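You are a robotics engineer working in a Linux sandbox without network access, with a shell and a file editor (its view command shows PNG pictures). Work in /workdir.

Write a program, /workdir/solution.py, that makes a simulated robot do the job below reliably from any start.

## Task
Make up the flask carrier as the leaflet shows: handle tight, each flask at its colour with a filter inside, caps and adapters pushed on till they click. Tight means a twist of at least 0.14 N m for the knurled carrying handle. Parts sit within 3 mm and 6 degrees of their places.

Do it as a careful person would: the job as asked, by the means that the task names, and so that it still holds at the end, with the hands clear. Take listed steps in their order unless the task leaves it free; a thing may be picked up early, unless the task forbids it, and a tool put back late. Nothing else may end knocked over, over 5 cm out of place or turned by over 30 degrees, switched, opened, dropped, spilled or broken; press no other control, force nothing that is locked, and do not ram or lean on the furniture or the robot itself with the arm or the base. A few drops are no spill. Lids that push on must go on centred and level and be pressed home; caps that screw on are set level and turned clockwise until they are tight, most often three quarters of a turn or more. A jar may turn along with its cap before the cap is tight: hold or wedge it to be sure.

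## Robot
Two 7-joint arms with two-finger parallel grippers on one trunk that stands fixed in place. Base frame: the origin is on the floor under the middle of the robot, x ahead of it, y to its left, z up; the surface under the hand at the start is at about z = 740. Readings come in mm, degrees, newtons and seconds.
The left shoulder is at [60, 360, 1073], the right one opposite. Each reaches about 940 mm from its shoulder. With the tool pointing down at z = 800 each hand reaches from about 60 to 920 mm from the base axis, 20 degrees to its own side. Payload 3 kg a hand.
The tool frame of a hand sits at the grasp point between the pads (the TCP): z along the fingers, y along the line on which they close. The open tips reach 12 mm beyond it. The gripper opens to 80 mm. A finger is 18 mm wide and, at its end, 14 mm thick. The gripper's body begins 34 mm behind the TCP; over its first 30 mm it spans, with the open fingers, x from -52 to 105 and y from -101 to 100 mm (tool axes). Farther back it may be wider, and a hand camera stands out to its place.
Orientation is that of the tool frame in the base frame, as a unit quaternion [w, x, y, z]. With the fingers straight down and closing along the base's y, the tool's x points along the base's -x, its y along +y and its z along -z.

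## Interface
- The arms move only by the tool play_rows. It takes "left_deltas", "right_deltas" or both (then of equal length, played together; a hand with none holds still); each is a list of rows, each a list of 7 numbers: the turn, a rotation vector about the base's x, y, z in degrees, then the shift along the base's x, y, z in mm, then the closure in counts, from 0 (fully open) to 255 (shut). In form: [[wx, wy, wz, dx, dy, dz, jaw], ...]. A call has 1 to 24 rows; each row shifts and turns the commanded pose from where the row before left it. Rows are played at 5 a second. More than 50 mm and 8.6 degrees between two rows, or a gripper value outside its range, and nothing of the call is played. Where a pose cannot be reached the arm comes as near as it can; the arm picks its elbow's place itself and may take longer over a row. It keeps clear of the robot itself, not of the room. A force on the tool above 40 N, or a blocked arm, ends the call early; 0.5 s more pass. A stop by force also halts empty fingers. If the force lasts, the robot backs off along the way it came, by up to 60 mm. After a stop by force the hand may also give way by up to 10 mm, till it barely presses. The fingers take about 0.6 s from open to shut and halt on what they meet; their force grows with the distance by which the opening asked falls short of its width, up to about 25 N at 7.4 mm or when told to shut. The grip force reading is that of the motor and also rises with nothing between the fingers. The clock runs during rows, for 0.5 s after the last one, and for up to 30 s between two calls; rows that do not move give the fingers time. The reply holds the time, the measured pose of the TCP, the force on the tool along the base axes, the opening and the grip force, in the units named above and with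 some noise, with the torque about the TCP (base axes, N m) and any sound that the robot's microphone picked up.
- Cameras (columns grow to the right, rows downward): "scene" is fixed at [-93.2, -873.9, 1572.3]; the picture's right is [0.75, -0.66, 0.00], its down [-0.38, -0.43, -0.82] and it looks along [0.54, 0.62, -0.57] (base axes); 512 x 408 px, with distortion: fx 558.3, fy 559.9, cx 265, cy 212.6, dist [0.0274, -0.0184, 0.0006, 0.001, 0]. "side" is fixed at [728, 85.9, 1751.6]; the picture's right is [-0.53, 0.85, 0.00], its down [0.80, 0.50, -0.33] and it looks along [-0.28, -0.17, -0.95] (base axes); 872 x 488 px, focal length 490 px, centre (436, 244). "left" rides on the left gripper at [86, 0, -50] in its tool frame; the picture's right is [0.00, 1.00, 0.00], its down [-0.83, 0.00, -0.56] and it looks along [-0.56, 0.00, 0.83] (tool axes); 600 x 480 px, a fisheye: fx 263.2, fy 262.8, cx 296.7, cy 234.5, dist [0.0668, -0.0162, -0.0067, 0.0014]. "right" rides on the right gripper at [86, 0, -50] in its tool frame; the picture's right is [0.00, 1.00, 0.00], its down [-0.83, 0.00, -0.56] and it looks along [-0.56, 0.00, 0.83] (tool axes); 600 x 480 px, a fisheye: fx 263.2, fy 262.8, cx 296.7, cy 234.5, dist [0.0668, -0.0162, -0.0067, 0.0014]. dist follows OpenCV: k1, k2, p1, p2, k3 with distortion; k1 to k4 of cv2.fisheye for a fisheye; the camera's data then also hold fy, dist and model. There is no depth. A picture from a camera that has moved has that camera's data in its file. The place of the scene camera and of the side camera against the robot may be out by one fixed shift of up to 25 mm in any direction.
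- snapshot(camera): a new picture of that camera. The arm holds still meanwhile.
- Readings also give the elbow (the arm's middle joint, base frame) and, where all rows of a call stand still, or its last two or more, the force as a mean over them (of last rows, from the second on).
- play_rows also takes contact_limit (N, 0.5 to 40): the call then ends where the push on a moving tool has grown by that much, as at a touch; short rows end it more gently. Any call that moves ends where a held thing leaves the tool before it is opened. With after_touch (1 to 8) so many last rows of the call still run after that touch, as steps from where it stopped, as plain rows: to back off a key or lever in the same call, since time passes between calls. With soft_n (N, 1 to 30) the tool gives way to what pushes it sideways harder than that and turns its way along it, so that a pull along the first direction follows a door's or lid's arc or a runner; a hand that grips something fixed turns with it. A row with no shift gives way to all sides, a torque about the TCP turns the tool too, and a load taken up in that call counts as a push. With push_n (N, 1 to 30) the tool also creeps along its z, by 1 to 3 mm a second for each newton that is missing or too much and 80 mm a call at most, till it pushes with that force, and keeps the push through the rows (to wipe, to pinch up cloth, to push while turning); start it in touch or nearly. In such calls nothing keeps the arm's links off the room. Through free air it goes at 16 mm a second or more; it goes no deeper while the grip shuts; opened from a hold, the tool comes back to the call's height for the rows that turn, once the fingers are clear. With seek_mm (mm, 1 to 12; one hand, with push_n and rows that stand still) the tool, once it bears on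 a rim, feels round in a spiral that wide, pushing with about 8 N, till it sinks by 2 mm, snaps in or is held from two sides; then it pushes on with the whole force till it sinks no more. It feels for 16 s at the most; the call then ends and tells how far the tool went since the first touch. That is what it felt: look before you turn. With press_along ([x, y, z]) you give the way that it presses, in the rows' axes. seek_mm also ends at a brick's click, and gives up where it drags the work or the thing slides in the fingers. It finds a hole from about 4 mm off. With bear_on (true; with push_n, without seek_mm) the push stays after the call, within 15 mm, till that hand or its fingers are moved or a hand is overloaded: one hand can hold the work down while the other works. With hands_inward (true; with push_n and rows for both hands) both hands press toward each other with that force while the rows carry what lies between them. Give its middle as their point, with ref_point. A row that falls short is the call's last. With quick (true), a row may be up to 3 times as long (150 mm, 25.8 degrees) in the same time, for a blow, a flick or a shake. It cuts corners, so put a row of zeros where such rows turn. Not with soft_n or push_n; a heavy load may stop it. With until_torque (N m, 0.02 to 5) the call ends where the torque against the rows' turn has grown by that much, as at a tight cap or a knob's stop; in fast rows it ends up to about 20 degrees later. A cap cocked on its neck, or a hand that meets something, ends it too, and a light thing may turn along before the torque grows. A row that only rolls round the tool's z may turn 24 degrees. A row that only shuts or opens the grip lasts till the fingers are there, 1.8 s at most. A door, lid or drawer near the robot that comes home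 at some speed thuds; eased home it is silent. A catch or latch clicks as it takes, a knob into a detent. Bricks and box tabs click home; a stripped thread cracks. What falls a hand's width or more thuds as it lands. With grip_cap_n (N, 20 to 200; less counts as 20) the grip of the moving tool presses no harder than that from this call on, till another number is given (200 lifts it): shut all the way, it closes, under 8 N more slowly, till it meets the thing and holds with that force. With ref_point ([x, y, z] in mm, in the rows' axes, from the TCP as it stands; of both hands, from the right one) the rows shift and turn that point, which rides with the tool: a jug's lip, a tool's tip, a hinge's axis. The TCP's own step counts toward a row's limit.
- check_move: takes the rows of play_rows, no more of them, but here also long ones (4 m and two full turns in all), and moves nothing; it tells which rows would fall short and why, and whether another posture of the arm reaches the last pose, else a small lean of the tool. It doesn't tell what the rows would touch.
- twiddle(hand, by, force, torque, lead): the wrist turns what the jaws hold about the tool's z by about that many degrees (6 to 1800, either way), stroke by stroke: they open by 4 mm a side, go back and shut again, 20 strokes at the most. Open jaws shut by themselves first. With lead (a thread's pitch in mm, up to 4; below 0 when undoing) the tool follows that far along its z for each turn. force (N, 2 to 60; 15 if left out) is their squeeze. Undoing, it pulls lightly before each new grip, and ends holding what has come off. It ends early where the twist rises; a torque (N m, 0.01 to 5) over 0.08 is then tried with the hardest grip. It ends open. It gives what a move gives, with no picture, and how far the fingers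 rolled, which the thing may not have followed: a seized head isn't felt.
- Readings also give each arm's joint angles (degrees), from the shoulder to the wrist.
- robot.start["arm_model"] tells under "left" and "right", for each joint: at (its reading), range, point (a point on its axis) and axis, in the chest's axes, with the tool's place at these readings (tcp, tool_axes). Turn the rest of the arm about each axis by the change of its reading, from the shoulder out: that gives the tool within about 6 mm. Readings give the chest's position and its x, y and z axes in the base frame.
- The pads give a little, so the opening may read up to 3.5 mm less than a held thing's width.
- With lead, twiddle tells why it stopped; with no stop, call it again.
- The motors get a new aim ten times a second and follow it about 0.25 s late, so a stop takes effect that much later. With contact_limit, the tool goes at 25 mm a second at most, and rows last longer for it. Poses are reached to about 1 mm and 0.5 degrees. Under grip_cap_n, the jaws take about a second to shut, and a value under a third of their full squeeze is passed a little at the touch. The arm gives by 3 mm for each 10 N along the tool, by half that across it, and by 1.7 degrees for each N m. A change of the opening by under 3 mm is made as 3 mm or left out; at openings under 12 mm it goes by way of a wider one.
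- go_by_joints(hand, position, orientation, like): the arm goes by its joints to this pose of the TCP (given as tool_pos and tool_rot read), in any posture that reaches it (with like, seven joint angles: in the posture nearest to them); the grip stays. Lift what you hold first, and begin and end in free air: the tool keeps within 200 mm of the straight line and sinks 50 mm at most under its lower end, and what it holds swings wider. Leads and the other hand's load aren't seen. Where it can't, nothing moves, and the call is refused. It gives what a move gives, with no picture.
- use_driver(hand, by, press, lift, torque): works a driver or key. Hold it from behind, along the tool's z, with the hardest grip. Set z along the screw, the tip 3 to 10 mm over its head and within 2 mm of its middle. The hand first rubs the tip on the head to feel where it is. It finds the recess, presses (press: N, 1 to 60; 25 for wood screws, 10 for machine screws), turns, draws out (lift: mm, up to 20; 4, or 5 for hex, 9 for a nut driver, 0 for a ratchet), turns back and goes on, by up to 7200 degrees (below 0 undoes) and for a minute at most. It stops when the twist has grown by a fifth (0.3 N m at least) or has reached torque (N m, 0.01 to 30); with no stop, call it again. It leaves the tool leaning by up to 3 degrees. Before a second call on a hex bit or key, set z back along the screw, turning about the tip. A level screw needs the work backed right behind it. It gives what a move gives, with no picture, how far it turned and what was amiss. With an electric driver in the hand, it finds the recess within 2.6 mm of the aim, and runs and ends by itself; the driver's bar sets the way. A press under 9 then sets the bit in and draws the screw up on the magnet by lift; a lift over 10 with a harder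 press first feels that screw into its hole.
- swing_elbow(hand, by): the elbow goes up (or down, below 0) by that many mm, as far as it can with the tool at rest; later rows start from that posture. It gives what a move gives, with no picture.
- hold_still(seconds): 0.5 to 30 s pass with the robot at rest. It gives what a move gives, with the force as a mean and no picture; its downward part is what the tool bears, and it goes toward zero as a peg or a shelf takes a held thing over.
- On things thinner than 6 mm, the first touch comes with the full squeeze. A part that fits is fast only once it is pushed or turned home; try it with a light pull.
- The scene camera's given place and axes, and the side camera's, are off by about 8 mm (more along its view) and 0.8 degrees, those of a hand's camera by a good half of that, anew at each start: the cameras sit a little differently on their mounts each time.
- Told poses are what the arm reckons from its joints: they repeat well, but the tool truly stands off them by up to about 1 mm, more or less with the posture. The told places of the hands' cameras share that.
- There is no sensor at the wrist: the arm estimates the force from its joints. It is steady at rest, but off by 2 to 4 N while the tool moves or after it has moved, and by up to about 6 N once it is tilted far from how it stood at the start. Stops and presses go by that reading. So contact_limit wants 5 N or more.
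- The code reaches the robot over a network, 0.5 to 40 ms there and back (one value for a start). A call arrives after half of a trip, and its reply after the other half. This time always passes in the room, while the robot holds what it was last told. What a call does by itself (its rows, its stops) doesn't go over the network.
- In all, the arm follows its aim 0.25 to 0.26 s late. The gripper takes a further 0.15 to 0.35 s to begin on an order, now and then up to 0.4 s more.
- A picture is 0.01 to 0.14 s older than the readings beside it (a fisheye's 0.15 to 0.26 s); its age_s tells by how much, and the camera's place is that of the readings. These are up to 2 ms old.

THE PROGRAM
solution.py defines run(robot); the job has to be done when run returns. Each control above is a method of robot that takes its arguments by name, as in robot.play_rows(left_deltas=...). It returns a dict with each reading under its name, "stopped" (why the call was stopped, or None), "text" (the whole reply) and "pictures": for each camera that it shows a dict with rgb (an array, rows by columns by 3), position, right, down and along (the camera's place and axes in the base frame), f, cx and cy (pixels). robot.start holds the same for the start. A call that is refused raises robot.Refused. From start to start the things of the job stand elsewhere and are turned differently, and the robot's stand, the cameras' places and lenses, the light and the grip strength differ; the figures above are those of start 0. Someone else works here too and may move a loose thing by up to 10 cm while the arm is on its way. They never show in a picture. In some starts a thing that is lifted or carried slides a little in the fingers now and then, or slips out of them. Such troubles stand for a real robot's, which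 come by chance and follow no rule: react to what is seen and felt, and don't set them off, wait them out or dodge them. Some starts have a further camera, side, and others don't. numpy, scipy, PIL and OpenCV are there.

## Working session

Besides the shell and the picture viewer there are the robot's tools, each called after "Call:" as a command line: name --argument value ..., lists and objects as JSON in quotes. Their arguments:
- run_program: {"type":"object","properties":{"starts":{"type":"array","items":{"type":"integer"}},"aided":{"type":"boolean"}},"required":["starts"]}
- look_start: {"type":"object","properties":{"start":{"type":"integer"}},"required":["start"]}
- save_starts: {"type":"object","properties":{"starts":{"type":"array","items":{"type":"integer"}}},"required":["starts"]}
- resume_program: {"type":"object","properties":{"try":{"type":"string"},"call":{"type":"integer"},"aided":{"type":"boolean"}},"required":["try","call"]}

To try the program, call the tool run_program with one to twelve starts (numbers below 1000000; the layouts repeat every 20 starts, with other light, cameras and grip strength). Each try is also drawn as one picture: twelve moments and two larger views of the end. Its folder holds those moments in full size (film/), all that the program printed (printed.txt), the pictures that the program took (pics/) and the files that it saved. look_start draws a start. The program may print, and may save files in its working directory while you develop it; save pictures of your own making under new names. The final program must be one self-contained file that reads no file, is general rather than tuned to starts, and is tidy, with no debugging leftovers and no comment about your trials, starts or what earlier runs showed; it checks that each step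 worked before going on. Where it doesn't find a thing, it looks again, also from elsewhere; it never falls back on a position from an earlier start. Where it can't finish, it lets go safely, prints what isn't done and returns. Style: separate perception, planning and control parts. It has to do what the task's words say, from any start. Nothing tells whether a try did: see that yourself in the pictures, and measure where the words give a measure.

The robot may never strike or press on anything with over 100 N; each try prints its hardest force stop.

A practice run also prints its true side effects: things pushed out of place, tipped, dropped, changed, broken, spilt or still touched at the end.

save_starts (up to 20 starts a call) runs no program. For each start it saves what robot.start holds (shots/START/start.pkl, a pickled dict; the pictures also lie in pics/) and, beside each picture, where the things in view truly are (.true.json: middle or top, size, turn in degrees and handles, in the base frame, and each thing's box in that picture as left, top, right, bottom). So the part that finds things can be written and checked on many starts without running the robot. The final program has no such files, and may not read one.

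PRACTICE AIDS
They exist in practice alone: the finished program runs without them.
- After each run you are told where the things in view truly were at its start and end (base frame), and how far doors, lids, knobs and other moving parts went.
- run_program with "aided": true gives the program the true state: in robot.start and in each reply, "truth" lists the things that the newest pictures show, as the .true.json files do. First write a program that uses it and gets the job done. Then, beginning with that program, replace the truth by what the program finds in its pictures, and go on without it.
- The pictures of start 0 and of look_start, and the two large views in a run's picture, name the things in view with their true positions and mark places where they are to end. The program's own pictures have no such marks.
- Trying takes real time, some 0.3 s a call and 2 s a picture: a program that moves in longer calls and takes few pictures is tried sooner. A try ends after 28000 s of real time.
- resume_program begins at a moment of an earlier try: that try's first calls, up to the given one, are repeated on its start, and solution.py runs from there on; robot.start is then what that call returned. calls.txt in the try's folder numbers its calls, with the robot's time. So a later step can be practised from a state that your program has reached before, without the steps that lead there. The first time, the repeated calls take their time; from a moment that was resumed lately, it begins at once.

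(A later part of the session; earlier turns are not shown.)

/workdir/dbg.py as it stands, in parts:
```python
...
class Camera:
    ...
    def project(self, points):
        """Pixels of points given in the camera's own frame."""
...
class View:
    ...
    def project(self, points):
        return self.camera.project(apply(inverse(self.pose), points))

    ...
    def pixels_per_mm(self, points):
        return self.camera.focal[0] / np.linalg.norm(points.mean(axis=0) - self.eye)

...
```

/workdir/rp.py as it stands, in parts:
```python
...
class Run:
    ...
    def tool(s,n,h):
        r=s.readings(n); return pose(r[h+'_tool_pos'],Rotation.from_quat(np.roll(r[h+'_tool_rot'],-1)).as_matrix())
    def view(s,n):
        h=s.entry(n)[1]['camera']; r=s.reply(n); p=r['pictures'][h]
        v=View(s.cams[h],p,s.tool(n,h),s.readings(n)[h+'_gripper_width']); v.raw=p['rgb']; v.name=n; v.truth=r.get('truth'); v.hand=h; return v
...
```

```bash
cd /workdir && awk '/== state [0-9]*: filter at blue/,/== state [0-9]*: filter at green/' runs/025_start73/debug.txt | cut -c1-190; echo; awk '/== state [0-9]*: adapter at green/,0' runs/025_start74/debug.txt | cut -c1-190;  echo; awk '/== state [0-9]*: adapter at green/,0' runs/025_start69/debug.txt | cut -c1-190
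```

```text
   #304 t538 == state 6: filter at blue
   #304 t538 choose 0.8s right tilt 12 pt [ 0.  0. 19.] depth 0.0 open 47.0 yaw 0 lean 13 cost 4.7
   #308 t546 confirm True q 0.67 at [ 496.  -340.2  753.2] tilt 1.0 | err [1.  0.8 0.2] true tilt 0
   #316 t555 took w 29.1 F 42.2 right tilt 12 pt [ 0.  0. 19.] depth 0.0 open 47.0 yaw 0 lean 13 cost 4.5
   #320 t561    in hand: true [ 3.1  0.2 11. ] tilt 1 believed [ 2.4 -0.1 11.4] w 29.1
   #320 t561 held q 0.59 moved [-0.   0.  -0.1] at [548.8 -88.8 906.9] tilt 0.6 | err [ 0.8  0.2 -0.1] true tilt 1
   #320 t561 carrier True q 0.70 yaw 0.2 at [595.8 -87.6 758. ] tilt 0.0 | err [ 0.8  1.4 -0. ] true tilt 0
   #320 t561 support blue flask q 0.53 at [548.1 -86.8 800.7] tilt 0.2 | err [ 1.1  1.2 -0.3] true tilt 0
   #322 t564    in hand: true [ 3.3 -0.4 11.1] tilt 1 believed [ 2.4 -0.1 11.3] w 29.1
   #322 t564 held q 0.78 moved [ 1.7 -0.1 -4.8] at [546.3 -88.6 878.3] tilt 20.1 | err [-1.7 -0.6  4.3] true tilt 1
   #322 t564 carrier True q 0.63 yaw 0.2 at [596.2 -88.2 758. ] tilt 0.0 | err [ 1.2  0.8 -0. ] true tilt 0
   #322 t564 support blue flask q 0.53 at [548.9 -87.3 800.7] tilt 0.2 | err [ 1.9  0.7 -0.3] true tilt 0
filter at blue: it has shifted in the hand
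   #323 t565 == state 7: filter at blue
   #329 t575    in hand: true [ 3.4  0.2 11. ] tilt 87 believed [ 4.1 -0.1  6.4] w 29.1
   #330 t575    in hand: true [ 3.4  0.2 11. ] tilt 87 believed [ 4.1 -0.1  6.4] w 29.1
   #330 t575 held q 0.49 moved [ 3.3 -0.2  8.7] at [ 534.9    3.  1019.8] tilt 105.1 | err [-2.1  5.   1.8] true tilt 87
   #332 t576    in hand: true [ 3.3  0.2 11. ] tilt 87 believed [ 7.4 -0.3 15.1] w 29.1
   #333 t576    in hand: true [ 3.3  0.2 11. ] tilt 87 believed [ 7.4 -0.3 15.1] w 29.1
   #333 t576 held q 0.48 moved [-0.  -0.1  0. ] at [ 534.9    3.1 1019.7] tilt 105.1 | err [-2.1  5.1  1.7] true tilt 87
   #333 t576 show left tilt 180 pt [0. 0. 1.] depth 0.0 open 42.0 yaw 1 lean 75 cost 5.4
   #339 t586    in hand: true [ 3.5  0.2 10.4] tilt 24 believed [ 7.3 -0.3 15.1] w 29.1
   #339 t586 held q 0.53 moved [-4.6  0.2 -7.4] at [548.8 -88.  914.6] tilt 4.2 | err [-0.2 -1.   2.6] true tilt 24
   #339 t586 carrier True q 0.74 yaw 0.1 at [595.8 -87.9 758. ] tilt 0.0 | err [ 0.8  1.1 -0. ] true tilt 0
   #339 t586 support blue flask q 0.58 at [548.3 -86.8 800.7] tilt 0.2 | err [ 1.3  1.2 -0.3] true tilt 0
   #341 t589    in hand: true [ 3.3 -0.4 11.2] tilt 24 believed [ 7.3 -0.3 15.1] w 29.1
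   #341 t589 held q 0.40 moved [-3.4 -0.  -5.9] at [548.1 -88.3 880.3] tilt 2.9 | err [-0.9 -1.3  1.3] true tilt 24
   #341 t589 carrier True q 0.70 yaw 0.2 at [595.9 -87.7 758. ] tilt 0.0 | err [ 0.9  1.3 -0. ] true tilt 0
   #341 t589 support blue flask q 0.63 at [548.7 -86.2 800.9] tilt 0.2 | err [ 1.7  1.8 -0.1] true tilt 0
   #353 t602 lower 1.9 False 882.8:-0 880.9:-0 878.9:-0 876.9:0 876.0:1 874.4:1 873.4:1 872.4:1 F [ 0.6 -1.7  0.6]
   #356 t605    NEW POS white filter insert [548. -87. 858.] yaw -28.0 tilt 28
   #356 t605 seated filter True q 0.43 dz 3.2  at [547.2 -87.4 857.1] tilt 10.9 | err [-0.8 -0.4 -0.9] true tilt 28
   #362 t610 seated filter True q 0.52 dz 3.7  at [548.1 -87.6 857.5] tilt 13.5 | err [ 0.1 -0.6 -0.5] true tilt 28
filter at blue: it sits 4 mm too high
   #362 t610 == state 8: filter at blue
   #367 t621 seated filter True q 0.59 dz 3.6  at [548.4 -86.5 857.4] tilt 13.5 | err [ 0.4  0.5 -0.6] true tilt 28
   #375 t634 took w 29.1 F 42.0 left tilt 12 pt [ 0.  0. 19.] depth 0.0 open 47.0 yaw -157 lean 4 cost 7.0
   #378 t638 seated filter True q 0.41 dz 1.7  at [546.6 -87.  855.5] tilt 10.2 | err [-1.4  0.  -2.5] true tilt 29
   #384 t644 seated filter True q 0.42 dz -0.3  at [547.9 -87.  853.7] tilt 0.1 | err [-0.1 -0.  -4.3] true tilt 29
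   #384 t644 == state 9: filter at yellow
   #384 t644 choose 0.6s right tilt 12 pt [ 0.  0. 19.] depth 0.0 open 47.0 yaw 0 lean 13 cost 5.3
   #389 t655 confirm True q 0.71 at [ 555.8 -340.   752.6] tilt 1.2 | err [ 0.8  0.  -0.4] true tilt 0
   #397 t665 took w 29.1 F 42.2 right tilt 12 pt [ 0.  0. 19.] depth 0.0 open 47.0 yaw 0 lean 13 cost 5.1
   #402 t674    in hand: true [ 2.8  0.2 11.1] tilt 2 believed [ 2.4 -0.1 11.4] w 29.1
   #402 t674 held q 0.65 moved [ 1.7  0.  -6.2] at [645.3 -90.1 912.5] tilt 19.0 | err [ 2.3 -1.1  5.5] true tilt 2
   #402 t674 carrier True q 0.74 yaw 0.3 at [594.4 -88.1 758. ] tilt 0.0 | err [-0.6  0.9 -0. ] true tilt 0
   #402 t674 support yellow flask q 0.49 at [642.  -87.6 801.2] tilt 0.4 | err [-1.   0.4  0.2] true tilt 0
filter at yellow: it has shifted in the hand
   #403 t676 == state 10: filter at yellow
   #410 t689    in hand: true [ 2.4 -0.2 10.8] tilt 87 believed [ 4.1 -0.   5.1] w 29.1
   #411 t689    in hand: true [ 2.4 -0.2 10.8] tilt 87 believed [ 4.1 -0.   5.1] w 29.1
   #411 t689 held q 0.48 moved [3.8 0.  9.4] at [ 532.9    4.2 1020.9] tilt 109.8 | err [1.9 5.2 3.9] true tilt 87
   #413 t691    in hand: true [ 2.3 -0.2 10.6] tilt 87 believed [ 7.9  0.3 14.6] w 29.1
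   #414 t691    in hand: true [ 2.3 -0.2 10.6] tilt 87 believed [ 7.9  0.3 14.6] w 29.1
   #414 t691 held q 0.47 moved [-0.1  0.   0.2] at [ 532.9    4.3 1020.7] tilt 109.8 | err [1.9 5.3 3.7] true tilt 87
   #414 t691 show left tilt 180 pt [0. 0. 1.] depth 0.0 open 42.0 yaw -0 lean 70 cost 3.9
   #421 t705    in hand: true [ 3.2 -0.2 10.7] tilt 24 believed [ 7.7  0.4 14.6] w 29.1
   #421 t705 held q 0.58 moved [-4.4 -0.  -6.6] at [640.8 -86.6 914. ] tilt 2.8 | err [ 0.8 -1.6  2. ] true tilt 24
   #421 t705 carrier True q 0.70 yaw 0.4 at [593.9 -87.7 758. ] tilt 0.0 | err [-1.1  1.3 -0. ] true tilt 0
   #421 t705 support yellow flask q 0.55 at [641.4 -86.8 801.2] tilt 0.4 | err [-1.6  1.2  0.2] true tilt 0
   #423 t707    in hand: true [ 2.3 -0.2 10.8] tilt 24 believed [ 7.7  0.4 14.6] w 29.1
   #423 t707 held q 0.62 moved [-4.3 -0.  -6.6] at [641.4 -87.3 881.6] tilt 1.9 | err [ 1.4 -2.3  1.6] true tilt 24
   #423 t707 carrier True q 0.65 yaw 0.4 at [594.4 -87.6 758. ] tilt 0.0 | err [-0.6  1.4 -0. ] true tilt 0
   #423 t707 support yellow flask q 0.61 at [641.7 -86.8 801.3] tilt 0.4 | err [-1.3  1.2  0.3] true tilt 0
   #433 t718 lower 2.6 False 882.6:-1 880.6:-1 878.7:-1 876.6:-2 875.1:-1 874.2:-1 872.9:-1 F [-0.7 -1.4 -1. ]
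   #436 t721    NEW POS white filter insert [642. -87. 859.] yaw 46.0 tilt 34
   #436 t721 seated filter True q 0.44 dz 5.5  at [643.1 -87.7 859.3] tilt 12.7 | err [ 1.1 -0.7  0.3] true tilt 34
   #442 t726 seated filter True q 0.52 dz 3.8  at [642.2 -87.1 857.4] tilt 18.9 | err [ 0.2 -0.1 -1.6] true tilt 34
filter at yellow: it sits 4 mm too high
   #442 t726 == state 11: filter at yellow
   #445 t732 seated filter True q 0.63 dz 4.1  at [643.5 -88.2 856.8] tilt 33.5 | err [ 1.5 -1.2 -2.2] true tilt 34
   #452 t742 took w 29.1 F 42.2 right tilt 12 pt [ 0.  0. 19.] depth 0.0 open 47.0 yaw -63 lean 22 cost 5.0
   #455 t745 seated filter True q 0.49 dz 3.4  at [642.2 -88.1 857.4] tilt 7.0 | err [ 0.2 -0.1 -1.6] true tilt 35
   #461 t750 seated filter True q 0.37 dz 0.4  at [643.2 -88.1 854.4] tilt 0.3 | err [ 1.2 -0.1 -4.6] true tilt 35
   #461 t750 == state 12: filter at green

   #701 t1026 == state 16: adapter at green
   #701 t1026 choose 3.5s right tilt 0 pt [ 0.  1. 46.] depth 0.0 open 1.0 yaw 10 lean 0 cost 36.2
   #709 t1041 confirm True q 0.43 at [ 740.6 -260.4  748.1] tilt 90.0 | err [ 0.6  0.6 -0.9] true tilt 92
   #713 t1052 [play_rows] stopped=stopped in row 3 (right hand): the force on the tool changed by as much as was asked; the commanded pose now lies on the row's line, as far along as t heard
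   #719 t1062 slid [ 48. -55.  -0.] of [ 48. -56.   0.]
   #719 t1062 == state 17: adapter at green
   #722 t1065    NEW POS angled steel adapter [ 786. -317.  749.] yaw 21.0 tilt 92
   #725 t1069 discover adapter 1/1 12s
   #725 t1069 choose 13.9s right tilt -90 pt [ 0. 13. 60.] depth 6 open 30.0 yaw 77 lean 4 cost 33.3
   #731 t1088 confirm True q 0.38 at [ 786.1 -316.   747.9] tilt 90.1 | err [ 0.1  1.  -1.1] true tilt 92
   #739 t1099 took w 12.1 F 35.3 right tilt -90 pt [ 0. 13. 60.] depth 6 open 30.0 yaw 76 lean 5 cost 32.6
   #741 t1101    in hand: true [-9.  12.7  3.6] tilt 93 believed [-7.6 14.5  4.8] w 12.1
   #741 t1101 held q 0.72 moved [ 0.3  0.1 -1.7] at [ 785.8 -316.   803.7] tilt 88.8 | err [-2.2 -1.   0.7] true tilt 93
   #741 t1101 show None
   #741 t1101 hand_over False 0.0s
   #747 t1112 set_down True 1.1s at [660.6 -98.9 748. ] tilt 90.0
   #747 t1112 == state 18: adapter at green
   #747 t1112 choose 0.5s right tilt 90 pt [ 0.  0. 12.] depth 7.5 open 30.0 yaw -138 lean 0 cost 21.2
   #751 t1117    NEW POS angled steel adapter [663. -97. 749.] yaw -54.0 tilt 92
   #755 t1127 confirm True q 0.37 at [663.8 -96.6 747.9] tilt 90.0 | err [ 0.8  0.4 -1.1] true tilt 92
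   #763 t1138 took w 11.3 F 35.2 right tilt 90 pt [ 0.  0. 12.] depth 7.5 open 30.0 yaw -135 lean 0 cost 21.0
   #765 t1140    in hand: true [-32.5 -17.4   3.9] tilt 92 believed [-32.  -17.5   5.5] w 11.3
   #765 t1140 held q 0.17 moved [-0.1  0.1 -0.3] at [663.2 -96.7 801.8] tilt 90.1 | err [ 0.2  0.3 -1.2] true tilt 92
   #772 t1154    in hand: true [-32.  -17.2   4.1] tilt 77 believed [-32.1 -17.5   5.2] w 11.2
   #773 t1154    in hand: true [-32.  -17.2   4.1] tilt 77 believed [-32.1 -17.5   5.2] w 11.2
   #773 t1154 held q 0.36 moved [-1.6 -0.2 -1.5] at [ 516.5   -6.7 1007.6] tilt 76.2 | err [ 1.5  0.3 -0.4] true tilt 77
   #775 t1156    in hand: true [-32.6 -17.7   3.7] tilt 77 believed [-33.2 -18.2   3.9] w 11.2
   #776 t1156    in hand: true [-31.8 -17.2   4.1] tilt 77 believed [-33.2 -18.2   3.9] w 11.2
   #776 t1156 held q 0.38 moved [-0. -0. -0.] at [ 516.6   -6.7 1007.6] tilt 76.1 | err [ 1.6  0.3 -0.4] true tilt 77
   #776 t1156 show left tilt 25 pt [ 0.  0. 44.] depth 0.0 open 26.0 yaw -6 lean 58 cost 3.4
   #784 t1166 took w 11.8 F 34.5 left tilt 25 pt [ 0.  0. 44.] depth 0.0 open 26.0 yaw -6 lean 58 cost 3.4
   #787 t1169    in hand: true [-14.2  -0.    7.3] tilt 77 believed [-16.1  -0.    7.2] w 11.8
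   #788 t1169    in hand: true [-14.2  -0.    7.3] tilt 77 believed [-16.1  -0.    7.2] w 11.8
   #788 t1169 held q 0.37 moved [0.3 0.5 0.2] at [ 516.    -6.4 1007.3] tilt 76.5 | err [ 1.   0.6 -0.7] true tilt 77
   #789 t1171 hand_over True 1.7s
   #789 t1171 == state 19: adapter at green
   #794 t1178    in hand: true [-14.6  -2.2   7.6] tilt 2 believed [-15.3   0.4   6.8] w 11.8
   #794 t1178 held q 0.58 moved [ 0.  -0.7  0.1] at [474.  -44.7 975. ] tilt 0.2 | err [2.  0.3 1. ] true tilt 2
   #794 t1178 carrier True q 0.63 yaw -159.9 at [569.9   8.7 758. ] tilt 0.0 | err [-0.1 -0.3 -0. ] true tilt 0
   #794 t1178 support cap q 0.39 at [469.2 -28.4 862.7] tilt 0.1
   #796 t1180    in hand: true [-14.7  -2.    6.9] tilt 2 believed [-15.3  -0.3   6.9] w 11.8
   #796 t1180 held q 0.57 moved [ 0.  -0.3  0.1] at [474.6 -45.  941.2] tilt 0.3 | err [1.6 0.  0.2] true tilt 2
   #796 t1180 carrier True q 0.67 yaw -159.9 at [570.1   8.7 758. ] tilt 0.0 | err [ 0.1 -0.3 -0. ] true tilt 0
   #796 t1180 support cap q 0.46 at [469.2 -28.1 862.7] tilt 0.1
   #814 t1200 [play_rows] stopped=None heard=snap
   #819 t1206 lower 1.5 True 934.2:1 932.4:1 930.2:1 927.9:2 925.7:2 924.8:3 922.4:7 919.3:4 917.9:7 916.6:10 916.4:10 915.4:12 914.9:14 911.4:11* 911.4:12 911.3:14 911.2:15 911.1:17 911.2:8
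   #823 t1211    NEW POS angled steel adapter [473. -45. 911.] yaw -164.0 tilt 1
   #823 t1211 seated adapter True q 0.50 dz 0.4 yaw -3.1 true -4.1 at [473.8 -45.5 910.5] tilt 0.2 | err [ 0.8 -0.5 -0.5] true tilt 1
   #829 t1216 seated adapter True q 0.46 dz 1.0 yaw -2.4 true -4.1 at [473.9 -45.  911.1] tilt 0.4 | err [0.9 0.  0.1] true tilt 1
The carrier is made up.
   #831 t1220 end cpu 129

   #739 t1091 == state 17: adapter at green
   #739 t1091 choose 2.2s right tilt 15 pt [ 0.  1. 46.] depth 0.0 open 1.0 yaw 10 lean 15 cost 38.3
   #745 t1102 confirm True q 0.36 at [ 578.5 -323.4  751.1] tilt 100.4 | err [ 0.5  1.6 -1.9] true tilt 104
   #749 t1110 [play_rows] stopped=stopped in row 3 (right hand): the force on the tool changed by as much as was asked; the commanded pose now lies on the row's line, as far along as t heard
   #751 t1114 [play_rows] stopped=stopped in row 8 (right hand): the force on the tool passed its limit at 40 N (the readings are from after the stop); the commanded pose is now the me heard
   #753 t1117 slid [  0. -41.  -0.] of [  0. -48.   0.]
   #753 t1117 == state 18: adapter at green
   #756 t1119    NEW POS angled steel adapter [ 580. -360.  749.] yaw -100.0 tilt 92
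   #762 t1126 discover adapter 1/1 9s
   #762 t1126 choose 9.7s right tilt 90 pt [ 0.  0. 12.] depth 7.5 open 30.0 yaw 160 lean 2 cost 21.3
   #768 t1144 confirm True q 0.32 at [ 579.5 -358.9  748.1] tilt 90.1 | err [-0.5  1.1 -0.9] true tilt 92
   #776 t1155 took w 11.5 F 21.1 right tilt 90 pt [ 0.  0. 12.] depth 7.5 open 30.0 yaw 159 lean 0 cost 19.2
   #778 t1157    in hand: true [-31.2  18.5   4.6] tilt 91 believed [-32.   17.5   5.5] w 11.5
   #778 t1157 held q 0.27 moved [0.  0.  0.1] at [ 579.6 -358.8  801.9] tilt 90.4 | err [-0.4  1.2 -1.1] true tilt 91
   #784 t1165    in hand: true [-31.   16.6   4.2] tilt 43 believed [-32.   17.6   5.6] w 11.5
   #785 t1165    in hand: true [-31.   16.6   4.2] tilt 43 believed [-32.   17.6   5.6] w 11.5
   #785 t1165 held q 0.49 moved [-0.1 -0.3 -1.2] at [ 484.1   -3.8 1025.8] tilt 42.1 | err [-0.9  1.2  0.8] true tilt 43
   #787 t1167    in hand: true [-31.1  16.4   4.3] tilt 43 believed [-32.4  17.4   4.8] w 11.5
   #788 t1167    in hand: true [-31.1  16.4   4.3] tilt 43 believed [-32.4  17.4   4.8] w 11.5
   #788 t1167 held q 0.48 moved [-0.   0.1 -0.1] at [ 484.1   -3.9 1025.9] tilt 41.9 | err [-0.9  1.1  0.9] true tilt 43
   #788 t1167 show left tilt -15 pt [ 0.  0. 43.] depth 0.0 open 26.0 yaw 6 lean 49 cost 9.4
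   #795 t1176 took w 12.2 F 20.7 left tilt -15 pt [ 0.  0. 43.] depth 0.0 open 26.0 yaw 6 lean 49 cost 9.4
   #798 t1179    in hand: true [16.  -0.   5.1] tilt 43 believed [17.3 -0.   3.5] w 12.2
   #799 t1179    in hand: true [16.  -0.   5.1] tilt 43 believed [17.3 -0.   3.5] w 12.2
   #799 t1179 held q 0.30 moved [-0.   0.9  0.2] at [ 483.8   -3.5 1025.2] tilt 42.0 | err [-1.2  1.5  0.2] true tilt 43
   #800 t1181 hand_over True 1.2s
   #800 t1181 == state 19: adapter at green
   #805 t1189    in hand: true [16.4 -0.3  4.6] tilt 1 believed [17.   1.4  4.2] w 12.2
   #805 t1189 held q 0.47 moved [-0.1 -0.3 -0.2] at [626.3 -31.3 974.7] tilt 0.2 | err [1.3 0.7 0.7] true tilt 1
   #805 t1189 carrier True q 0.75 yaw 9.2 at [524.6 -68.2 758. ] tilt 0.0 | err [-0.4 -0.2 -0. ] true tilt 0
   #805 t1189 support cap q 0.43 at [630.4 -50.6 862.4] tilt 0.3 | err [-0.6 -0.6 -0.6] true tilt 0
   #807 t1192    in hand: true [16.  -0.6  4.9] tilt 1 believed [17.   1.1  4. ] w 12.2
   #807 t1192 held q 0.55 moved [-0.  -0.2  0. ] at [627.3 -33.  942.1] tilt 0.3 | err [1.3 1.  1.1] true tilt 1
   #807 t1192 carrier True q 0.77 yaw 9.2 at [525.1 -68.3 758. ] tilt 0.0 | err [ 0.1 -0.3 -0. ] true tilt 0
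   #807 t1192 support cap q 0.43 at [631.  -50.4 862.4] tilt 0.3 | err [ 0.  -0.4 -0.6] true tilt 0
   #826 t1213 [play_rows] stopped=None heard=snap
   #830 t1218 lower 1.7 True 934.3:-1 932.5:-1 930.5:-0 928.5:-1 926.3:0 924.7:2 922.9:5 919.3:2 917.4:5 916.7:8 916.2:7 916.0:9 915.7:11 915.4:11 911.4:8* 911.3:10 911.2:12 911.1:14 911.2:9
   #834 t1222    NEW POS angled steel adapter [627. -33. 911.] yaw 13.0 tilt 0
   #834 t1222 seated adapter True q 0.43 dz 0.3 yaw 1.8 true 3.8 at [627.7 -33.7 910.4] tilt 0.4 | err [ 0.7 -0.7 -0.6] true tilt 0
The carrier is made up.
   #836 t1227 end cpu 118
```

```bash
cd /workdir && cat rp.py && cat src/c_perception.py
```

```text
"""offline helpers: R=Run('013'); R.view(n); R.job(i); python rp.py 013 -> replay"""
import sys, glob, pickle, os
import dbg
from dbg import *
from dv import crop, whole, ortho, mosaic, label
import dv
for _n in ('visible_contour',): setattr(dv,_n,getattr(dbg,_n))
np.set_printoptions(precision=1,suppress=True,linewidth=170)
from builtins import print
class Refused(Exception): pass
class Run:
    def __init__(s,name):
        s.dir=sorted(glob.glob(f'/workdir/runs/{name}*'))[0]; d=pickle.load(open(s.dir+'/log.pkl','rb')); vars(s).update(d)
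        for h in SIDES: s.start['pictures'][h]['rgb']=s.start_rgb[h]
        s.snaps=[s.base+i+1 for i,e in enumerate(s.log) if e[0]=='snapshot']
        files=[f for f in sorted(glob.glob(s.dir+'/pics/*.png'),key=lambda f:int(os.path.basename(f).split('_')[0])) if not os.path.basename(f).startswith('000')]
        s.files=dict(zip(s.snaps,files[-len(s.snaps):])); s.Refused=Refused; s.i=0
        s.cams={h:Camera(s.start['pictures'][h]) for h in SIDES}
        if s.states:
            for h,a in dbg._loads(s.states[-1][2])['arms'].items(): s.cams[h].mount=a['mount']; s.cams[h].gains=a.get('gains',s.cams[h].gains)
            if 'gains' not in a and not s.base:
                for h in SIDES: balance_colours(s.view(next(n for n in s.snaps if s.entry(n)[1]['camera']==h)))
    def entry(s,n): return s.log[n-1-s.base]
    def reply(s,n):
        name,k,r=s.entry(n)
        if isinstance(r,str): raise Refused(r)
        if name=='snapshot':
            c=k['camera']; r=dict(r,pictures={c:dict(r['pictures'][c],rgb=cv2.imread(s.files[n])[:,:,::-1].copy())})
        return r
    def readings(s,n):
        while n>s.base and (s.entry(n)[0] in ('snapshot','check_move') or isinstance(s.entry(n)[2],str)): n-=1
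        return s.entry(n)[2] if n>s.base else s.start
    def tool(s,n,h):
        r=s.readings(n); return pose(r[h+'_tool_pos'],Rotation.from_quat(np.roll(r[h+'_tool_rot'],-1)).as_matrix())
    def view(s,n):
        h=s.entry(n)[1]['camera']; r=s.reply(n); p=r['pictures'][h]
        v=View(s.cams[h],p,s.tool(n,h),s.readings(n)[h+'_gripper_width']); v.raw=p['rgb']; v.name=n; v.truth=r.get('truth'); v.hand=h; return v
    def job(s,i):
        j=Job(s); dbg._restore(j,s.states[i][2]); s.i=s.states[i][0]-s.base; j.link.readings=s.readings(s.states[i][0]); return j
    def __getattr__(s,name):
        if name.startswith('_'): raise AttributeError(name)
        def f(**k):
            s.i+=1; n=s.base+s.i
            if s.i>len(s.log) or s.entry(n)[0]!=name: raise SystemExit(f'diverged at {n}: {name}')
            return s.reply(n)
        return f
    def replay(s,i=None):
        dbg._G['offline']=True
        if i is not None:
            dbg.RESUME=(os.path.basename(s.dir),i); s.i=s.states[i][0]-s.base; s.start={**s.start,**{k:v for k,v in s.readings(s.states[i][0]).items() if k!='pictures'}}
        dbg.run(s)
if __name__=='__main__':
    Run(sys.argv[1]).replay(int(sys.argv[2]) if len(sys.argv)>2 else None)
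# ======================================================================================
# Perception
# ======================================================================================

DIRECTIONS = 8  # edge directions that the coarse search tells apart
BENCH_TINT = np.array([0.905, 1.125, 0.97])  # its red, green and blue under white light
PAINTS = {  # hue, how far it may stray, and the saturation from doubtful to sure
    "red": (2, 12, 0.40, 0.55), "blue": (216, 16, 0.42, 0.56), "yellow": (49, 14, 0.35, 0.55),
    "green": (138, 25, 0.33, 0.46), "brown": (12, 14, 0.18, 0.32), "mat": (208, 14, 0.12, 0.24),
    "pale red": (3, 18, 0.08, 0.22), "pale blue": (217, 16, 0.08, 0.20), "pale yellow": (51, 16, 0.08, 0.20),
    "pale green": (130, 32, 0.05, 0.15)}


class Camera:
    """A hand's fisheye. Mount is how it truly sits, against the place that the robot tells; gains undo its colour cast."""

    def __init__(self, picture):
        self.focal = np.array([picture["f"], picture["fy"]])
        self.centre = np.array([picture["cx"], picture["cy"]])
        self.distortion = np.array(picture["dist"], float)
        self.size = picture["rgb"].shape[1::-1]
        self.mount, self.gains = np.eye(4), np.ones(3, np.float32)
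        width, height = self.size
        pixels = np.stack(np.meshgrid(np.arange(1.5, width, 4), np.arange(1.5, height, 4)), -1)
        flat = cv2.fisheye.undistortPoints(((pixels - self.centre) / self.focal).reshape(-1, 1, 2),
                                           np.eye(3), self.distortion).reshape(-1, 2)
        self.rays = unit(np.column_stack([flat, np.ones(len(flat))]))
        self.in_lens = np.linalg.norm(pixels - self.centre, axis=-1) < 0.485 * width

    def project(self, points):
        """Pixels of points given in the camera's own frame."""
        off_axis = np.hypot(points[..., 0], points[..., 1]) + 1e-9
        theta = np.minimum(np.arctan2(off_axis, points[..., 2]), 1.4)
        k, square = self.distortion, theta * theta
        scale = theta * (1 + square * (k[0] + square * (k[1] + square * (k[2] + square * k[3])))) / off_axis
        return points[..., :2] * scale[..., None] * self.focal + self.centre


class View:
    """One picture of a hand's camera, with the measures of edge and colour that are drawn from it."""

    def __init__(self, camera, picture, tool, opening):
        self.camera, self.tool, self.opening = camera, tool, opening
        axes = np.column_stack([picture["right"], picture["down"], picture["along"]])
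        self.told = pose(picture["position"], Rotation.from_matrix(axes).as_matrix())
        self.rgb = cv2.GaussianBlur(picture["rgb"].astype(np.float32), (0, 0), 0.8)
        self.tensor = self._edge_tensor()
        self.mask_hand()
        self._maps = {}

    def _edge_tensor(self):
        """Per pixel: xx, xy and yy of the colour gradient, and the least square that counts as an edge."""
        light = self.rgb.mean(axis=2, keepdims=True)
        channels = 2 * self.rgb - light
        gx, gy = (cv2.Scharr(channels, cv2.CV_32F, *order, scale=1 / 32) for order in ((1, 0), (0, 1)))
        floor = (0.5 + 0.016 * cv2.blur(light, (5, 5))) ** 2
        return np.dstack([(gx * gx).mean(axis=2), (gx * gy).mean(axis=2), (gy * gy).mean(axis=2), floor])

    def mask_hand(self):
        """Marks the pixels that show the room rather than the hand itself."""
        in_tool = inverse(self.tool) @ self.pose
        ends = apply(in_tool, 250 * self.camera.rays)
        boxes = HAND_BODY[:2] + fingers(self.opening)
        covered = np.any([box.hides(in_tool[:3, 3], ends, -1.0) for box in boxes], axis=0)
        free = self.camera.in_lens & ~covered.reshape(self.camera.in_lens.shape)
        free[[0, -1]] = free[:, [0, -1]] = False
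        self.free = cv2.resize(free.astype(np.uint8), self.camera.size, interpolation=cv2.INTER_NEAREST) > 0

    @property
    def pose(self):
        return self.told @ self.camera.mount

    @property
    def eye(self):
        return self.pose[:3, 3]

    def project(self, points):
        return self.camera.project(apply(inverse(self.pose), points))

    def index(self, pixels):
        """Where pixels lie in a flattened picture; those outside it go to its border."""
        width, height = self.camera.size
        whole = np.clip(pixels + 0.5, 0, (width - 1, height - 1)).astype(np.int32)
        return whole[..., 1] * width + whole[..., 0]

    def pixels_per_mm(self, points):
        return self.camera.focal[0] / np.linalg.norm(points.mean(axis=0) - self.eye)

    def hidden(self, points, others):
        """Whether points lie behind one of the other things."""
        hidden = np.zeros(len(points), bool)
        if len(points):
            sight, eye = points - self.eye, self.eye
            for other in others:
                toward = other.middle - eye
                nearest = np.clip(sight @ toward / np.sum(sight * sight, axis=1), 0, 1)[:, None] * sight
                if np.linalg.norm(nearest - toward, axis=1).min() < other.shape.reach:
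                    back = inverse(other.pose)
                    hidden |= other.shape.hides(apply(back, eye), apply(back, points), 0.5)
        return hidden

    def shows(self, points, others=()):
        """Whether points are in the picture and not behind the hand or one of the other things."""
        return self.free.ravel()[self.index(self.project(points))] & ~self.hidden(points, others)

    def normals(self, points, directions):
        along = unit(self.project(points + 0.5 * directions) - self.project(points - 0.5 * directions))
        return np.column_stack([-along[:, 1], along[:, 0]])

    def edge_maps(self):
        """For each direction of the normal, how clearly an edge lies at or next to each pixel."""
        if "edges" not in self._maps:
            angles = np.arange(DIRECTIONS) * np.pi / DIRECTIONS
            layers = [edge_strength(self.tensor, np.float32(np.cos(a)), np.float32(np.sin(a)))[1] for a in angles]
            self._maps["edges"] = np.array([cv2.GaussianBlur(layer, (0, 0), 1.0).ravel() for layer in layers], np.float16)
        return self._maps["edges"]

    def paint_map(self, paint):
        """How well (0 to 1) each pixel matches a paint."""
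        if paint not in self._maps:
            rgb = self.rgb * self.camera.gains
            hue, saturation, value = cv2.split(cv2.cvtColor(rgb, cv2.COLOR_RGB2HSV))
            if paint == "black":
                match = ramp(value / np.median(value[self.free]), 0.67, 0.45)
            elif paint == "white":
                match = ramp(saturation, 0.28, 0.17)
            elif paint == "warm":  # steel and paper, against the cool colours of the bench and the block
                match = ramp(3 * rgb[..., 0] / (rgb.sum(axis=2) + 1), 0.93, 0.985)
            else:
                middle, stray, doubtful, sure = PAINTS[paint]
                match = ramp(np.abs(wrap(hue - middle)) / stray, 1.25, 0.75) * ramp(saturation, doubtful, sure)
            self._maps[paint] = match.ravel().astype(np.float16)
        return self._maps[paint]

    def edge_layers(self, points, directions):
        normals = self.normals(points, directions)
        return np.round(heading(normals) * DIRECTIONS / 180).astype(int) % DIRECTIONS

    def edge_peaks(self, pixels, normals, reach):
        """The edges that cross each normal within reach: their offsets in pixels and their strengths."""
        steps = np.arange(-reach - 1, reach + 2)
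        spots = (pixels[:, None] + steps[:, None] * normals[:, None]).astype(np.float32)
        tensor = cv2.remap(self.tensor, spots, None, cv2.INTER_LINEAR, borderMode=cv2.BORDER_REPLICATE)
        across, strength = edge_strength(tensor, normals[:, :1], normals[:, 1:])
        size = np.sqrt(across)
        before, here, after = size[:, :-2], size[:, 1:-1], size[:, 2:]
        peak = (here > before) & (here >= after)
        offsets = steps[1:-1] + peak * (after - before) / (2 * np.maximum(2 * here - before - after, 1e-6))
        return offsets, peak * strength[:, 1:-1] * np.sqrt(here / (size.max(axis=1, keepdims=True) + 1e-6))


def ramp(value, zero, one):
    return np.clip((value - zero) / (one - zero), 0, 1)


def edge_strength(tensor, nx, ny):
    """The squared gradient along a normal, and how clearly (0 to 1) that is an edge of this direction."""
    xx, xy, yy, floor = np.moveaxis(tensor, -1, 0)
    across = np.maximum(xx * nx * nx + 2 * xy * nx * ny + yy * ny * ny, 0)
    return across, across / (across + 4 * (xx + yy - across) + floor)


def edge_equations(view, points, directions, blur):
    """Matches model edges to the picture's edges within about blur pixels.

    Gives a function that tells how far each point crosses its edge for a small shift and turn in a given
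    frame, how far it has to go, and the weight of that match.
    """
    pixels, normals = view.project(points), view.normals(points, directions)
    offsets, strengths = view.edge_peaks(pixels, normals, int(np.ceil(2.5 * blur)) + 1)
    votes = strengths ** 2 * np.exp(-0.5 * (offsets / blur) ** 2)
    total = votes.sum(axis=1)
    error = (votes * offsets).sum(axis=1) / (total + 1e-9)
    per_mm = np.sum((view.project(points[:, None] + 0.05 * np.eye(3)) - pixels[:, None]) * normals[:, None], 2) / 0.05

    def slopes(frame):
        per_degree = np.radians(np.cross(points - frame[:3, 3], per_mm))
        return np.hstack([per_mm @ frame[:3, :3], per_degree @ frame[:3, :3]])

    return slopes, error, total / (total + 0.1) / (1 + blur ** 2)


def visible_contour(view, shape, T, others=()):
    points, directions = shape.contour(apply(inverse(T), view.eye))
    points, directions = apply(T, points), directions @ T[:3, :3].T
    shown = view.shows(points, others)
    return points[shown], directions[shown]


def visible_marks(view, shape, T, others=()):
    """The shape's marks of colour, with only the points that the camera sees."""
    eye = apply(inverse(T), view.eye)
    marks = [(paint, apply(T, points[~shape.hides(eye, points, 0.05)])) for paint, points in shape.marks]
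    return [(paint, points[view.shows(points, others)]) for paint, points in marks]


def likeness(edge, colour):
    return edge * (0.25 + 0.75 * colour)


def quality(shape, T, views, others=()):
    """How well (0 to 1) the pictures show the shape at this pose."""
    edges, colours = [np.zeros(0)], []
    for view in views:
        points, directions = visible_contour(view, shape, T, others)
        if len(points) < 8:
            continue
        within = max(1.2, 0.8 * view.pixels_per_mm(points))
        offsets, strengths = view.edge_peaks(view.project(points), view.normals(points, directions), int(2 * within) + 1)
        edges.append((strengths * np.exp(-0.5 * (offsets / within) ** 2)).max(axis=1))
        for paint, spots in visible_marks(view, shape, T, others):
            colours.extend(view.paint_map(paint)[view.index(view.project(spots))])
    edges = np.concatenate(edges)
    enough = 0.35 * min(len(views), 3) * len(shape.contour(apply(inverse(T), views[0].eye))[0])
    return likeness(edges.sum() / max(len(edges), enough), np.mean(colours, dtype=float) if colours else 1.0)


class Probes:
    """Points on a shape at which the pictures are sampled to rate, roughly but fast, many poses near one pose."""

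    def __init__(self, shape, T, views, count, others=()):
        self.sets, self.count, self.painted = [], count, bool(shape.marks)
        for view in views:
            points, directions = shape.contour(apply(inverse(T), view.eye), streaks=True)
            points, directions = apply(T, points), directions @ T[:3, :3].T
            chosen = self._pick(view, points, count, others)
            self.sets.append((0, view, points[chosen], view.edge_layers(points[chosen], directions[chosen])))
            for paint, spots in shape.marks:
                spots = apply(T, spots[~shape.hides(apply(inverse(T), view.eye), spots, 0.05)])
                self.sets.append((1, view, spots[self._pick(view, spots, count // 3 // len(shape.marks) + 1, others)], paint))

    @staticmethod
    def _pick(view, points, count, others):
        chosen = np.unique(np.linspace(0, len(points) - 1, min(count, len(points))).astype(int))
        return chosen[~view.hidden(points[chosen], others)]

    def rate(self, move):
        """Ratings of a batch of poses; move takes points at the first pose to where they lie at each of them."""
        sums, counts = [0.0, 0.0], [0.3 * self.count, 0.1]
        for row, view, points, what in self.sets:
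            index = view.index(view.project(move(points)))
            values = view.paint_map(what)[index] if row else view.edge_maps()[what, index]
            free = view.free.ravel()[index]
            sums[row] += (values * free).sum(axis=1, dtype=np.float32)
            counts[row] += free.sum(axis=1)
        return likeness(sums[0] / counts[0], sums[1] / counts[1] if self.painted else 1.0)


def explore(shape, guess, views, slack, frame, others):
    """The best-rated step away from a guess, by drawing ever tighter batches of random steps."""
    random = np.random.default_rng(0)
    probes, origin, axes = Probes(shape, guess, views, 90, others), frame[:3, 3], frame[:3, :3]
    middle, scatter = np.zeros(6), np.diag(np.square(slack))
    for _ in range(6):
        steps = random.multivariate_normal(middle, scatter, 250)
        turns = Rotation.from_rotvec(steps[:, 3:] @ axes.T, degrees=True).as_matrix().transpose(0, 2, 1)
        ratings = probes.rate(lambda points: (points - origin) @ turns + (origin + steps[:, :3] @ axes.T)[:, None])
        best = steps[np.argsort(0.002 * np.sum(np.square(steps / slack), axis=1) - ratings)[:15]]
        middle, scatter = best.mean(axis=0), 0.8 * np.cov(best.T) + 0.2 * scatter
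    return middle


def fit(shape, guess, views, slack, frame=None, others=(), rough=False):
    """The pose near a guess at which the shape's edges lie best on those of the pictures.

    Slack is how far the guess may be off in shift and turn, along the axes of the frame and about its origin.
    A rough guess is first improved by a random search.
    """
    frame = pose(apply(guess, shape.middle)) if frame is None else frame
    prior = np.diag(1 / np.square(slack))
    step = explore(shape, guess, views, slack, frame, others) if rough else np.zeros(6)
    for within in np.geomspace(1.5 if rough else 2.2, 0.5, 7):
        T = frame @ twist(step) @ inverse(frame) @ guess
        matrix, vector = prior.copy(), -prior @ step
        for view in views:
            points, directions = visible_contour(view, shape, T, others)
            if len(points) < 8:
                continue
            slopes, error, weight = edge_equations(view, points, directions, max(0.8, within * view.pixels_per_mm(points)))
            slopes = slopes(shifted(frame, frame[:3, :3] @ step[:3]))
            weight *= min(0.3, 30 / len(points))  # errors along an edge are not independent
            matrix += slopes.T @ (weight[:, None] * slopes)
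            vector += slopes.T @ (weight * error)
        step += 1.3 * np.linalg.solve(matrix, vector)
    return frame @ twist(step) @ inverse(frame) @ guess


def nearest_views(views, point, count):
    """So many views, of those that have a point in the picture the nearest first."""
    return sorted(views, key=lambda view: (not view.shows(point[None])[0], np.linalg.norm(view.eye - point)))[:count]


def candidates(shape, turns, places, views, sights):
    """Yields poses of a shape that is turned in one of the given ways and rests on one of the places, the likeliest first.

    Each stretch of the places is rated in so many sights, the nearest of the views.
    """
    tile_of = np.unique((places[:, :2] - places[:, :2].min(axis=0)) // 130, axis=0, return_inverse=True)[1]
    found = []
    for tile, R in itertools.product(np.unique(tile_of), turns):
        here = places[tile_of == tile] - Z * ((shape.skin - shape.middle) @ R[2]).min()
        centre = here.mean(axis=0)
        for count, keep in ((14, max(100, len(here) // 12)), (60, 40)):
            probes = Probes(shape, pose(centre - R @ shape.middle, R), nearest_views(views, centre, sights), count)
            ratings = probes.rate(lambda points: points + (here - centre)[:, None])
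            best = np.argsort(-ratings)[:keep]
            here, ratings = here[best], ratings[best]
        found += [(rating, place, R) for rating, place in zip(ratings, here)]
    kept = np.empty((0, 2, 3))
    for _, place, R in sorted(found, key=lambda entry: -entry[0])[:1500]:
        T = pose(place - R @ shape.middle, R)
        ends = apply(T, shape.skin[[0, -1]])
        if (np.linalg.norm(kept - ends, axis=2).max(axis=1) > 14).all():
            kept = np.vstack([kept, [ends]])
            yield T


def balance_colours(view):
    """Finds a camera's colour cast from a view of the bench."""
    points = grid((380, -400, TABLE_Z), (780, 400, TABLE_Z), 12.0)
    colours = view.rgb.reshape(-1, 3)[view.index(view.project(points[view.shows(points)]))] + 1
    tint = np.median(colours / colours.mean(axis=1, keepdims=True), axis=0)
    view.camera.gains = np.clip(BENCH_TINT / tint, 0.85, 1.15).astype(np.float32)


def find_pads(camera, views):
    """A first guess of how a camera sits on its hand: the shift that brings the pads onto their edges."""
    shifts = grid([-16] * 3, [16] * 3, 1.5)
    score = -0.5 * np.sum(shifts ** 2, axis=1) / 80 ** 2
    for view in views:
        pads, along = pad_edges(view.opening)
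        pads, along = apply(view.tool, pads[::2]), along[::2] @ view.tool[:3, :3].T
        pixels = camera.project(apply(inverse(view.told), pads) - shifts[:, None])
        score += view.edge_maps()[view.edge_layers(pads, along), view.index(pixels)].mean(axis=1) / len(views)
    camera.mount = pose(shifts[np.argmax(score)])
    for view in views:
        view.mask_hand()


def calibrate(camera, views, carrier):
    """Finds how a camera sits on its hand, from its own pads and from the carrier in several views.

    Gives the carrier's pose, which is found along with it.
    """
    prior = np.diag(1 / np.square([5.0] * 3 + [0.5] * 3 + [20.0] * 3))
    frame, flat = pose(carrier[:3, 3]), np.eye(6)[:, [0, 1, 5]]
    total, T = np.concatenate([camera.mount[:3, 3], rotation_vector(camera.mount[:3, :3]), [0, 0, 0]]), carrier
    for blur in np.geomspace(4, 0.8, 16):
        matrix, vector = prior.copy(), -prior @ total
        for view in views:
            pads, along = pad_edges(view.opening)
            sights = [(*visible_contour(view, CARRIER, T), flat, blur),
                      (apply(view.tool, pads), along @ view.tool[:3, :3].T, 0 * flat, min(blur, 2.0))]
            for points, directions, moved, within in sights:
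                if len(points) < 8:
                    continue
                slopes, error, weight = edge_equations(view, points, directions, within)
                slopes = np.hstack([-slopes(view.pose), slopes(frame) @ moved])
                matrix += slopes.T @ (weight[:, None] * slopes)
                vector += slopes.T @ (weight * error)
        total += np.linalg.solve(matrix, vector)
        camera.mount = twist(total[:6])
        T = frame @ twist(flat @ total[6:]) @ inverse(frame) @ carrier
    return T
```

```bash
cd /workdir && cat dv.py | head -70; cat dbg.py | head -20; cat > t42.py <<'EOF'
from rp import *
R=Run('025_start73')
ims=[]
for n in (320,322,330,333,356,362,367,378,384,402,436,461):
    v=R.view(n); ts=[t for t in v.truth if 'filter' in t['name']]
    t=max(ts,key=lambda t:(t['centre'][2]>840)*1000-np.linalg.norm(np.array(t['centre'])-v.tool[:3,3])) if ts else None
    c=np.array(t['centre']); p=v.project(c[None])[0]; r=int(34*v.pixels_per_mm(c[None]))
    im=cv2.getRectSubPix(v.raw,(2*r,2*r),tuple(map(float,p))); im=cv2.resize(im,(360,360),interpolation=cv2.INTER_CUBIC)
    cv2.putText(im,f"{n} tilt {t['tilt']}",(5,20),0,.6,(255,0,0),2); ims.append(im)
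cv2.imwrite('o.png',np.vstack([np.hstack(ims[i:i+4]) for i in range(0,12,4)])[:,:,::-1])
EOF
python3 t42.py
```

```text
import sys, time, pickle, glob
import lib
from lib import *
from dev_common import shots, label, grid as mosaic, truth as layout_truth
np.set_printoptions(precision=1,suppress=True,linewidth=170)
NOM=pose((86,0,-50),np.column_stack([[0,1,0],unit(np.array([-.8272,0,-.5619])),unit(np.array([-.5619,0,.8272]))]))
def mkviews(S,opening=80):
    cams={};V={}
    for n,(_,c,p,r) in S.items():
        if c in('left','right'):
            cam=cams.setdefault(c,None) or Camera(p); cams[c]=cam
            told=pose(p['position'],Rotation.from_matrix(np.column_stack([p['right'],p['down'],p['along']])).as_matrix())
            V[n]=View(cam,p,told@inverse(NOM),opening.get(n,80) if isinstance(opening,dict) else opening); V[n].raw=p['rgb']; V[n].hand=c; V[n].name=n
    return cams,V
def crop(view,items,half=60,scale=3,centre=None,gain=True,mask=False):
    """items: list of (shape,T[,colour]); crop round first"""
    sh,T=items[0][:2]
    c=apply(T,sh.middle) if centre is None else centre
    uv=view.project(c); hp=half*263/np.linalg.norm(c-view.eye); s=scale*60/hp
    n=int(2*60*scale)
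    M=np.array([[-s,0,n/2+s*uv[0]],[0,-s,n/2+s*uv[1]]])
    raw=view.raw if hasattr(view,'raw') else view.rgb.astype(np.uint8)
    im=cv2.warpAffine(np.ascontiguousarray(raw[:,:,::-1]),M,(n,n),flags=cv2.INTER_CUBIC)
    if gain: im=(255*(im/max(1,np.percentile(im,99.5))).clip(0,1)**.7).astype(np.uint8)
    for it in items:
        P=visible_contour(view,it[0],it[1])[0]
        if not len(P): continue
        for q in view.project(P)@M[:,:2].T+M[:,2]:
            cv2.circle(im,(int(q[0]*8),int(q[1]*8)),8,it[2] if len(it)>2 else (255,0,255),-1,cv2.LINE_AA,3)
    return label(im,getattr(view,'name',''))
def whole(view,items,scale=1):
    raw=view.raw if hasattr(view,'raw') else view.rgb.astype(np.uint8)
    im=cv2.resize(np.ascontiguousarray(raw[:,:,::-1]),None,fx=scale,fy=scale)
    for it in items:
        P=visible_contour(view,it[0],it[1])[0]
        if not len(P): continue
        for q in (view.project(P)+.5)*scale-.5: cv2.circle(im,(int(q[0]*8),int(q[1]*8)),5,it[2] if len(it)>2 else (255,0,255),-1,cv2.LINE_AA,3)
    return label(im[::-1,::-1],getattr(view,'name',''))
def tpose(t,h):
    return pose(np.array(t['centre'])-h/2*Z,turn(Z,t['yaw']))
STARTS=[20,21,22,25,26,29,30,31,36,37]
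def survey(s):
    S=shots(f'012_start{s}'); cams,V=mkviews(S)
    tr=S['start'][3]['truth']; C=tpose([t for t in tr if 'carrier' in t['name']][0],36)
    for h in cams:
        vs=[V[h+str(i)] for i in range(5)]; find_pads(cams[h],vs[:2]); cams[h].first=cams[h].mount.copy(); calibrate(cams[h],vs,C)
    return cams,V,tr,C
def ortho(v,x0,x1,y0,y1,z,res=.5,step=20):
    u,w=np.meshgrid(np.arange(x0,x1,res),np.arange(y1,y0,-res))
    uv=v.project(np.dstack([u,w,0*u+z])).astype(np.float32)
    im=cv2.remap(np.ascontiguousarray(v.raw[:,:,::-1]),uv,None,cv2.INTER_CUBIC); im=(255*(im/255)**.7).astype(np.uint8)
    for k in np.arange(np.ceil(x0/step)*step,x1,step):
        c=int((k-x0)/res); cv2.line(im,(c,0),(c,8),(0,0,255),1); cv2.putText(im,str(int(k)),(c-10,20),0,.35,(0,0,255),1)
    for k in np.arange(np.ceil(y0/step)*step,y1,step):
        c=int((y1-k)/res); cv2.line(im,(0,c),(8,c),(0,0,255),1); cv2.putText(im,str(int(k)),(10,c+3),0,.35,(0,0,255),1)
    return im
"""Makes up the flask carrier: handle, flasks, filters, caps and adapters, in the leaflet's order.

Lengths are in mm, angles in degrees, forces in N. A pose is a 4 x 4 matrix in the base frame.
The file has five parts: geometry and models, perception, planning, control, and the job itself.
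"""
import contextlib
import heapq
import itertools
from dataclasses import dataclass

import cv2
import numpy as np
from scipy.optimize import linprog
from scipy.spatial import cKDTree
from scipy.spatial.transform import Rotation, Slerp

# ======================================================================================
# Geometry
# ======================================================================================
```

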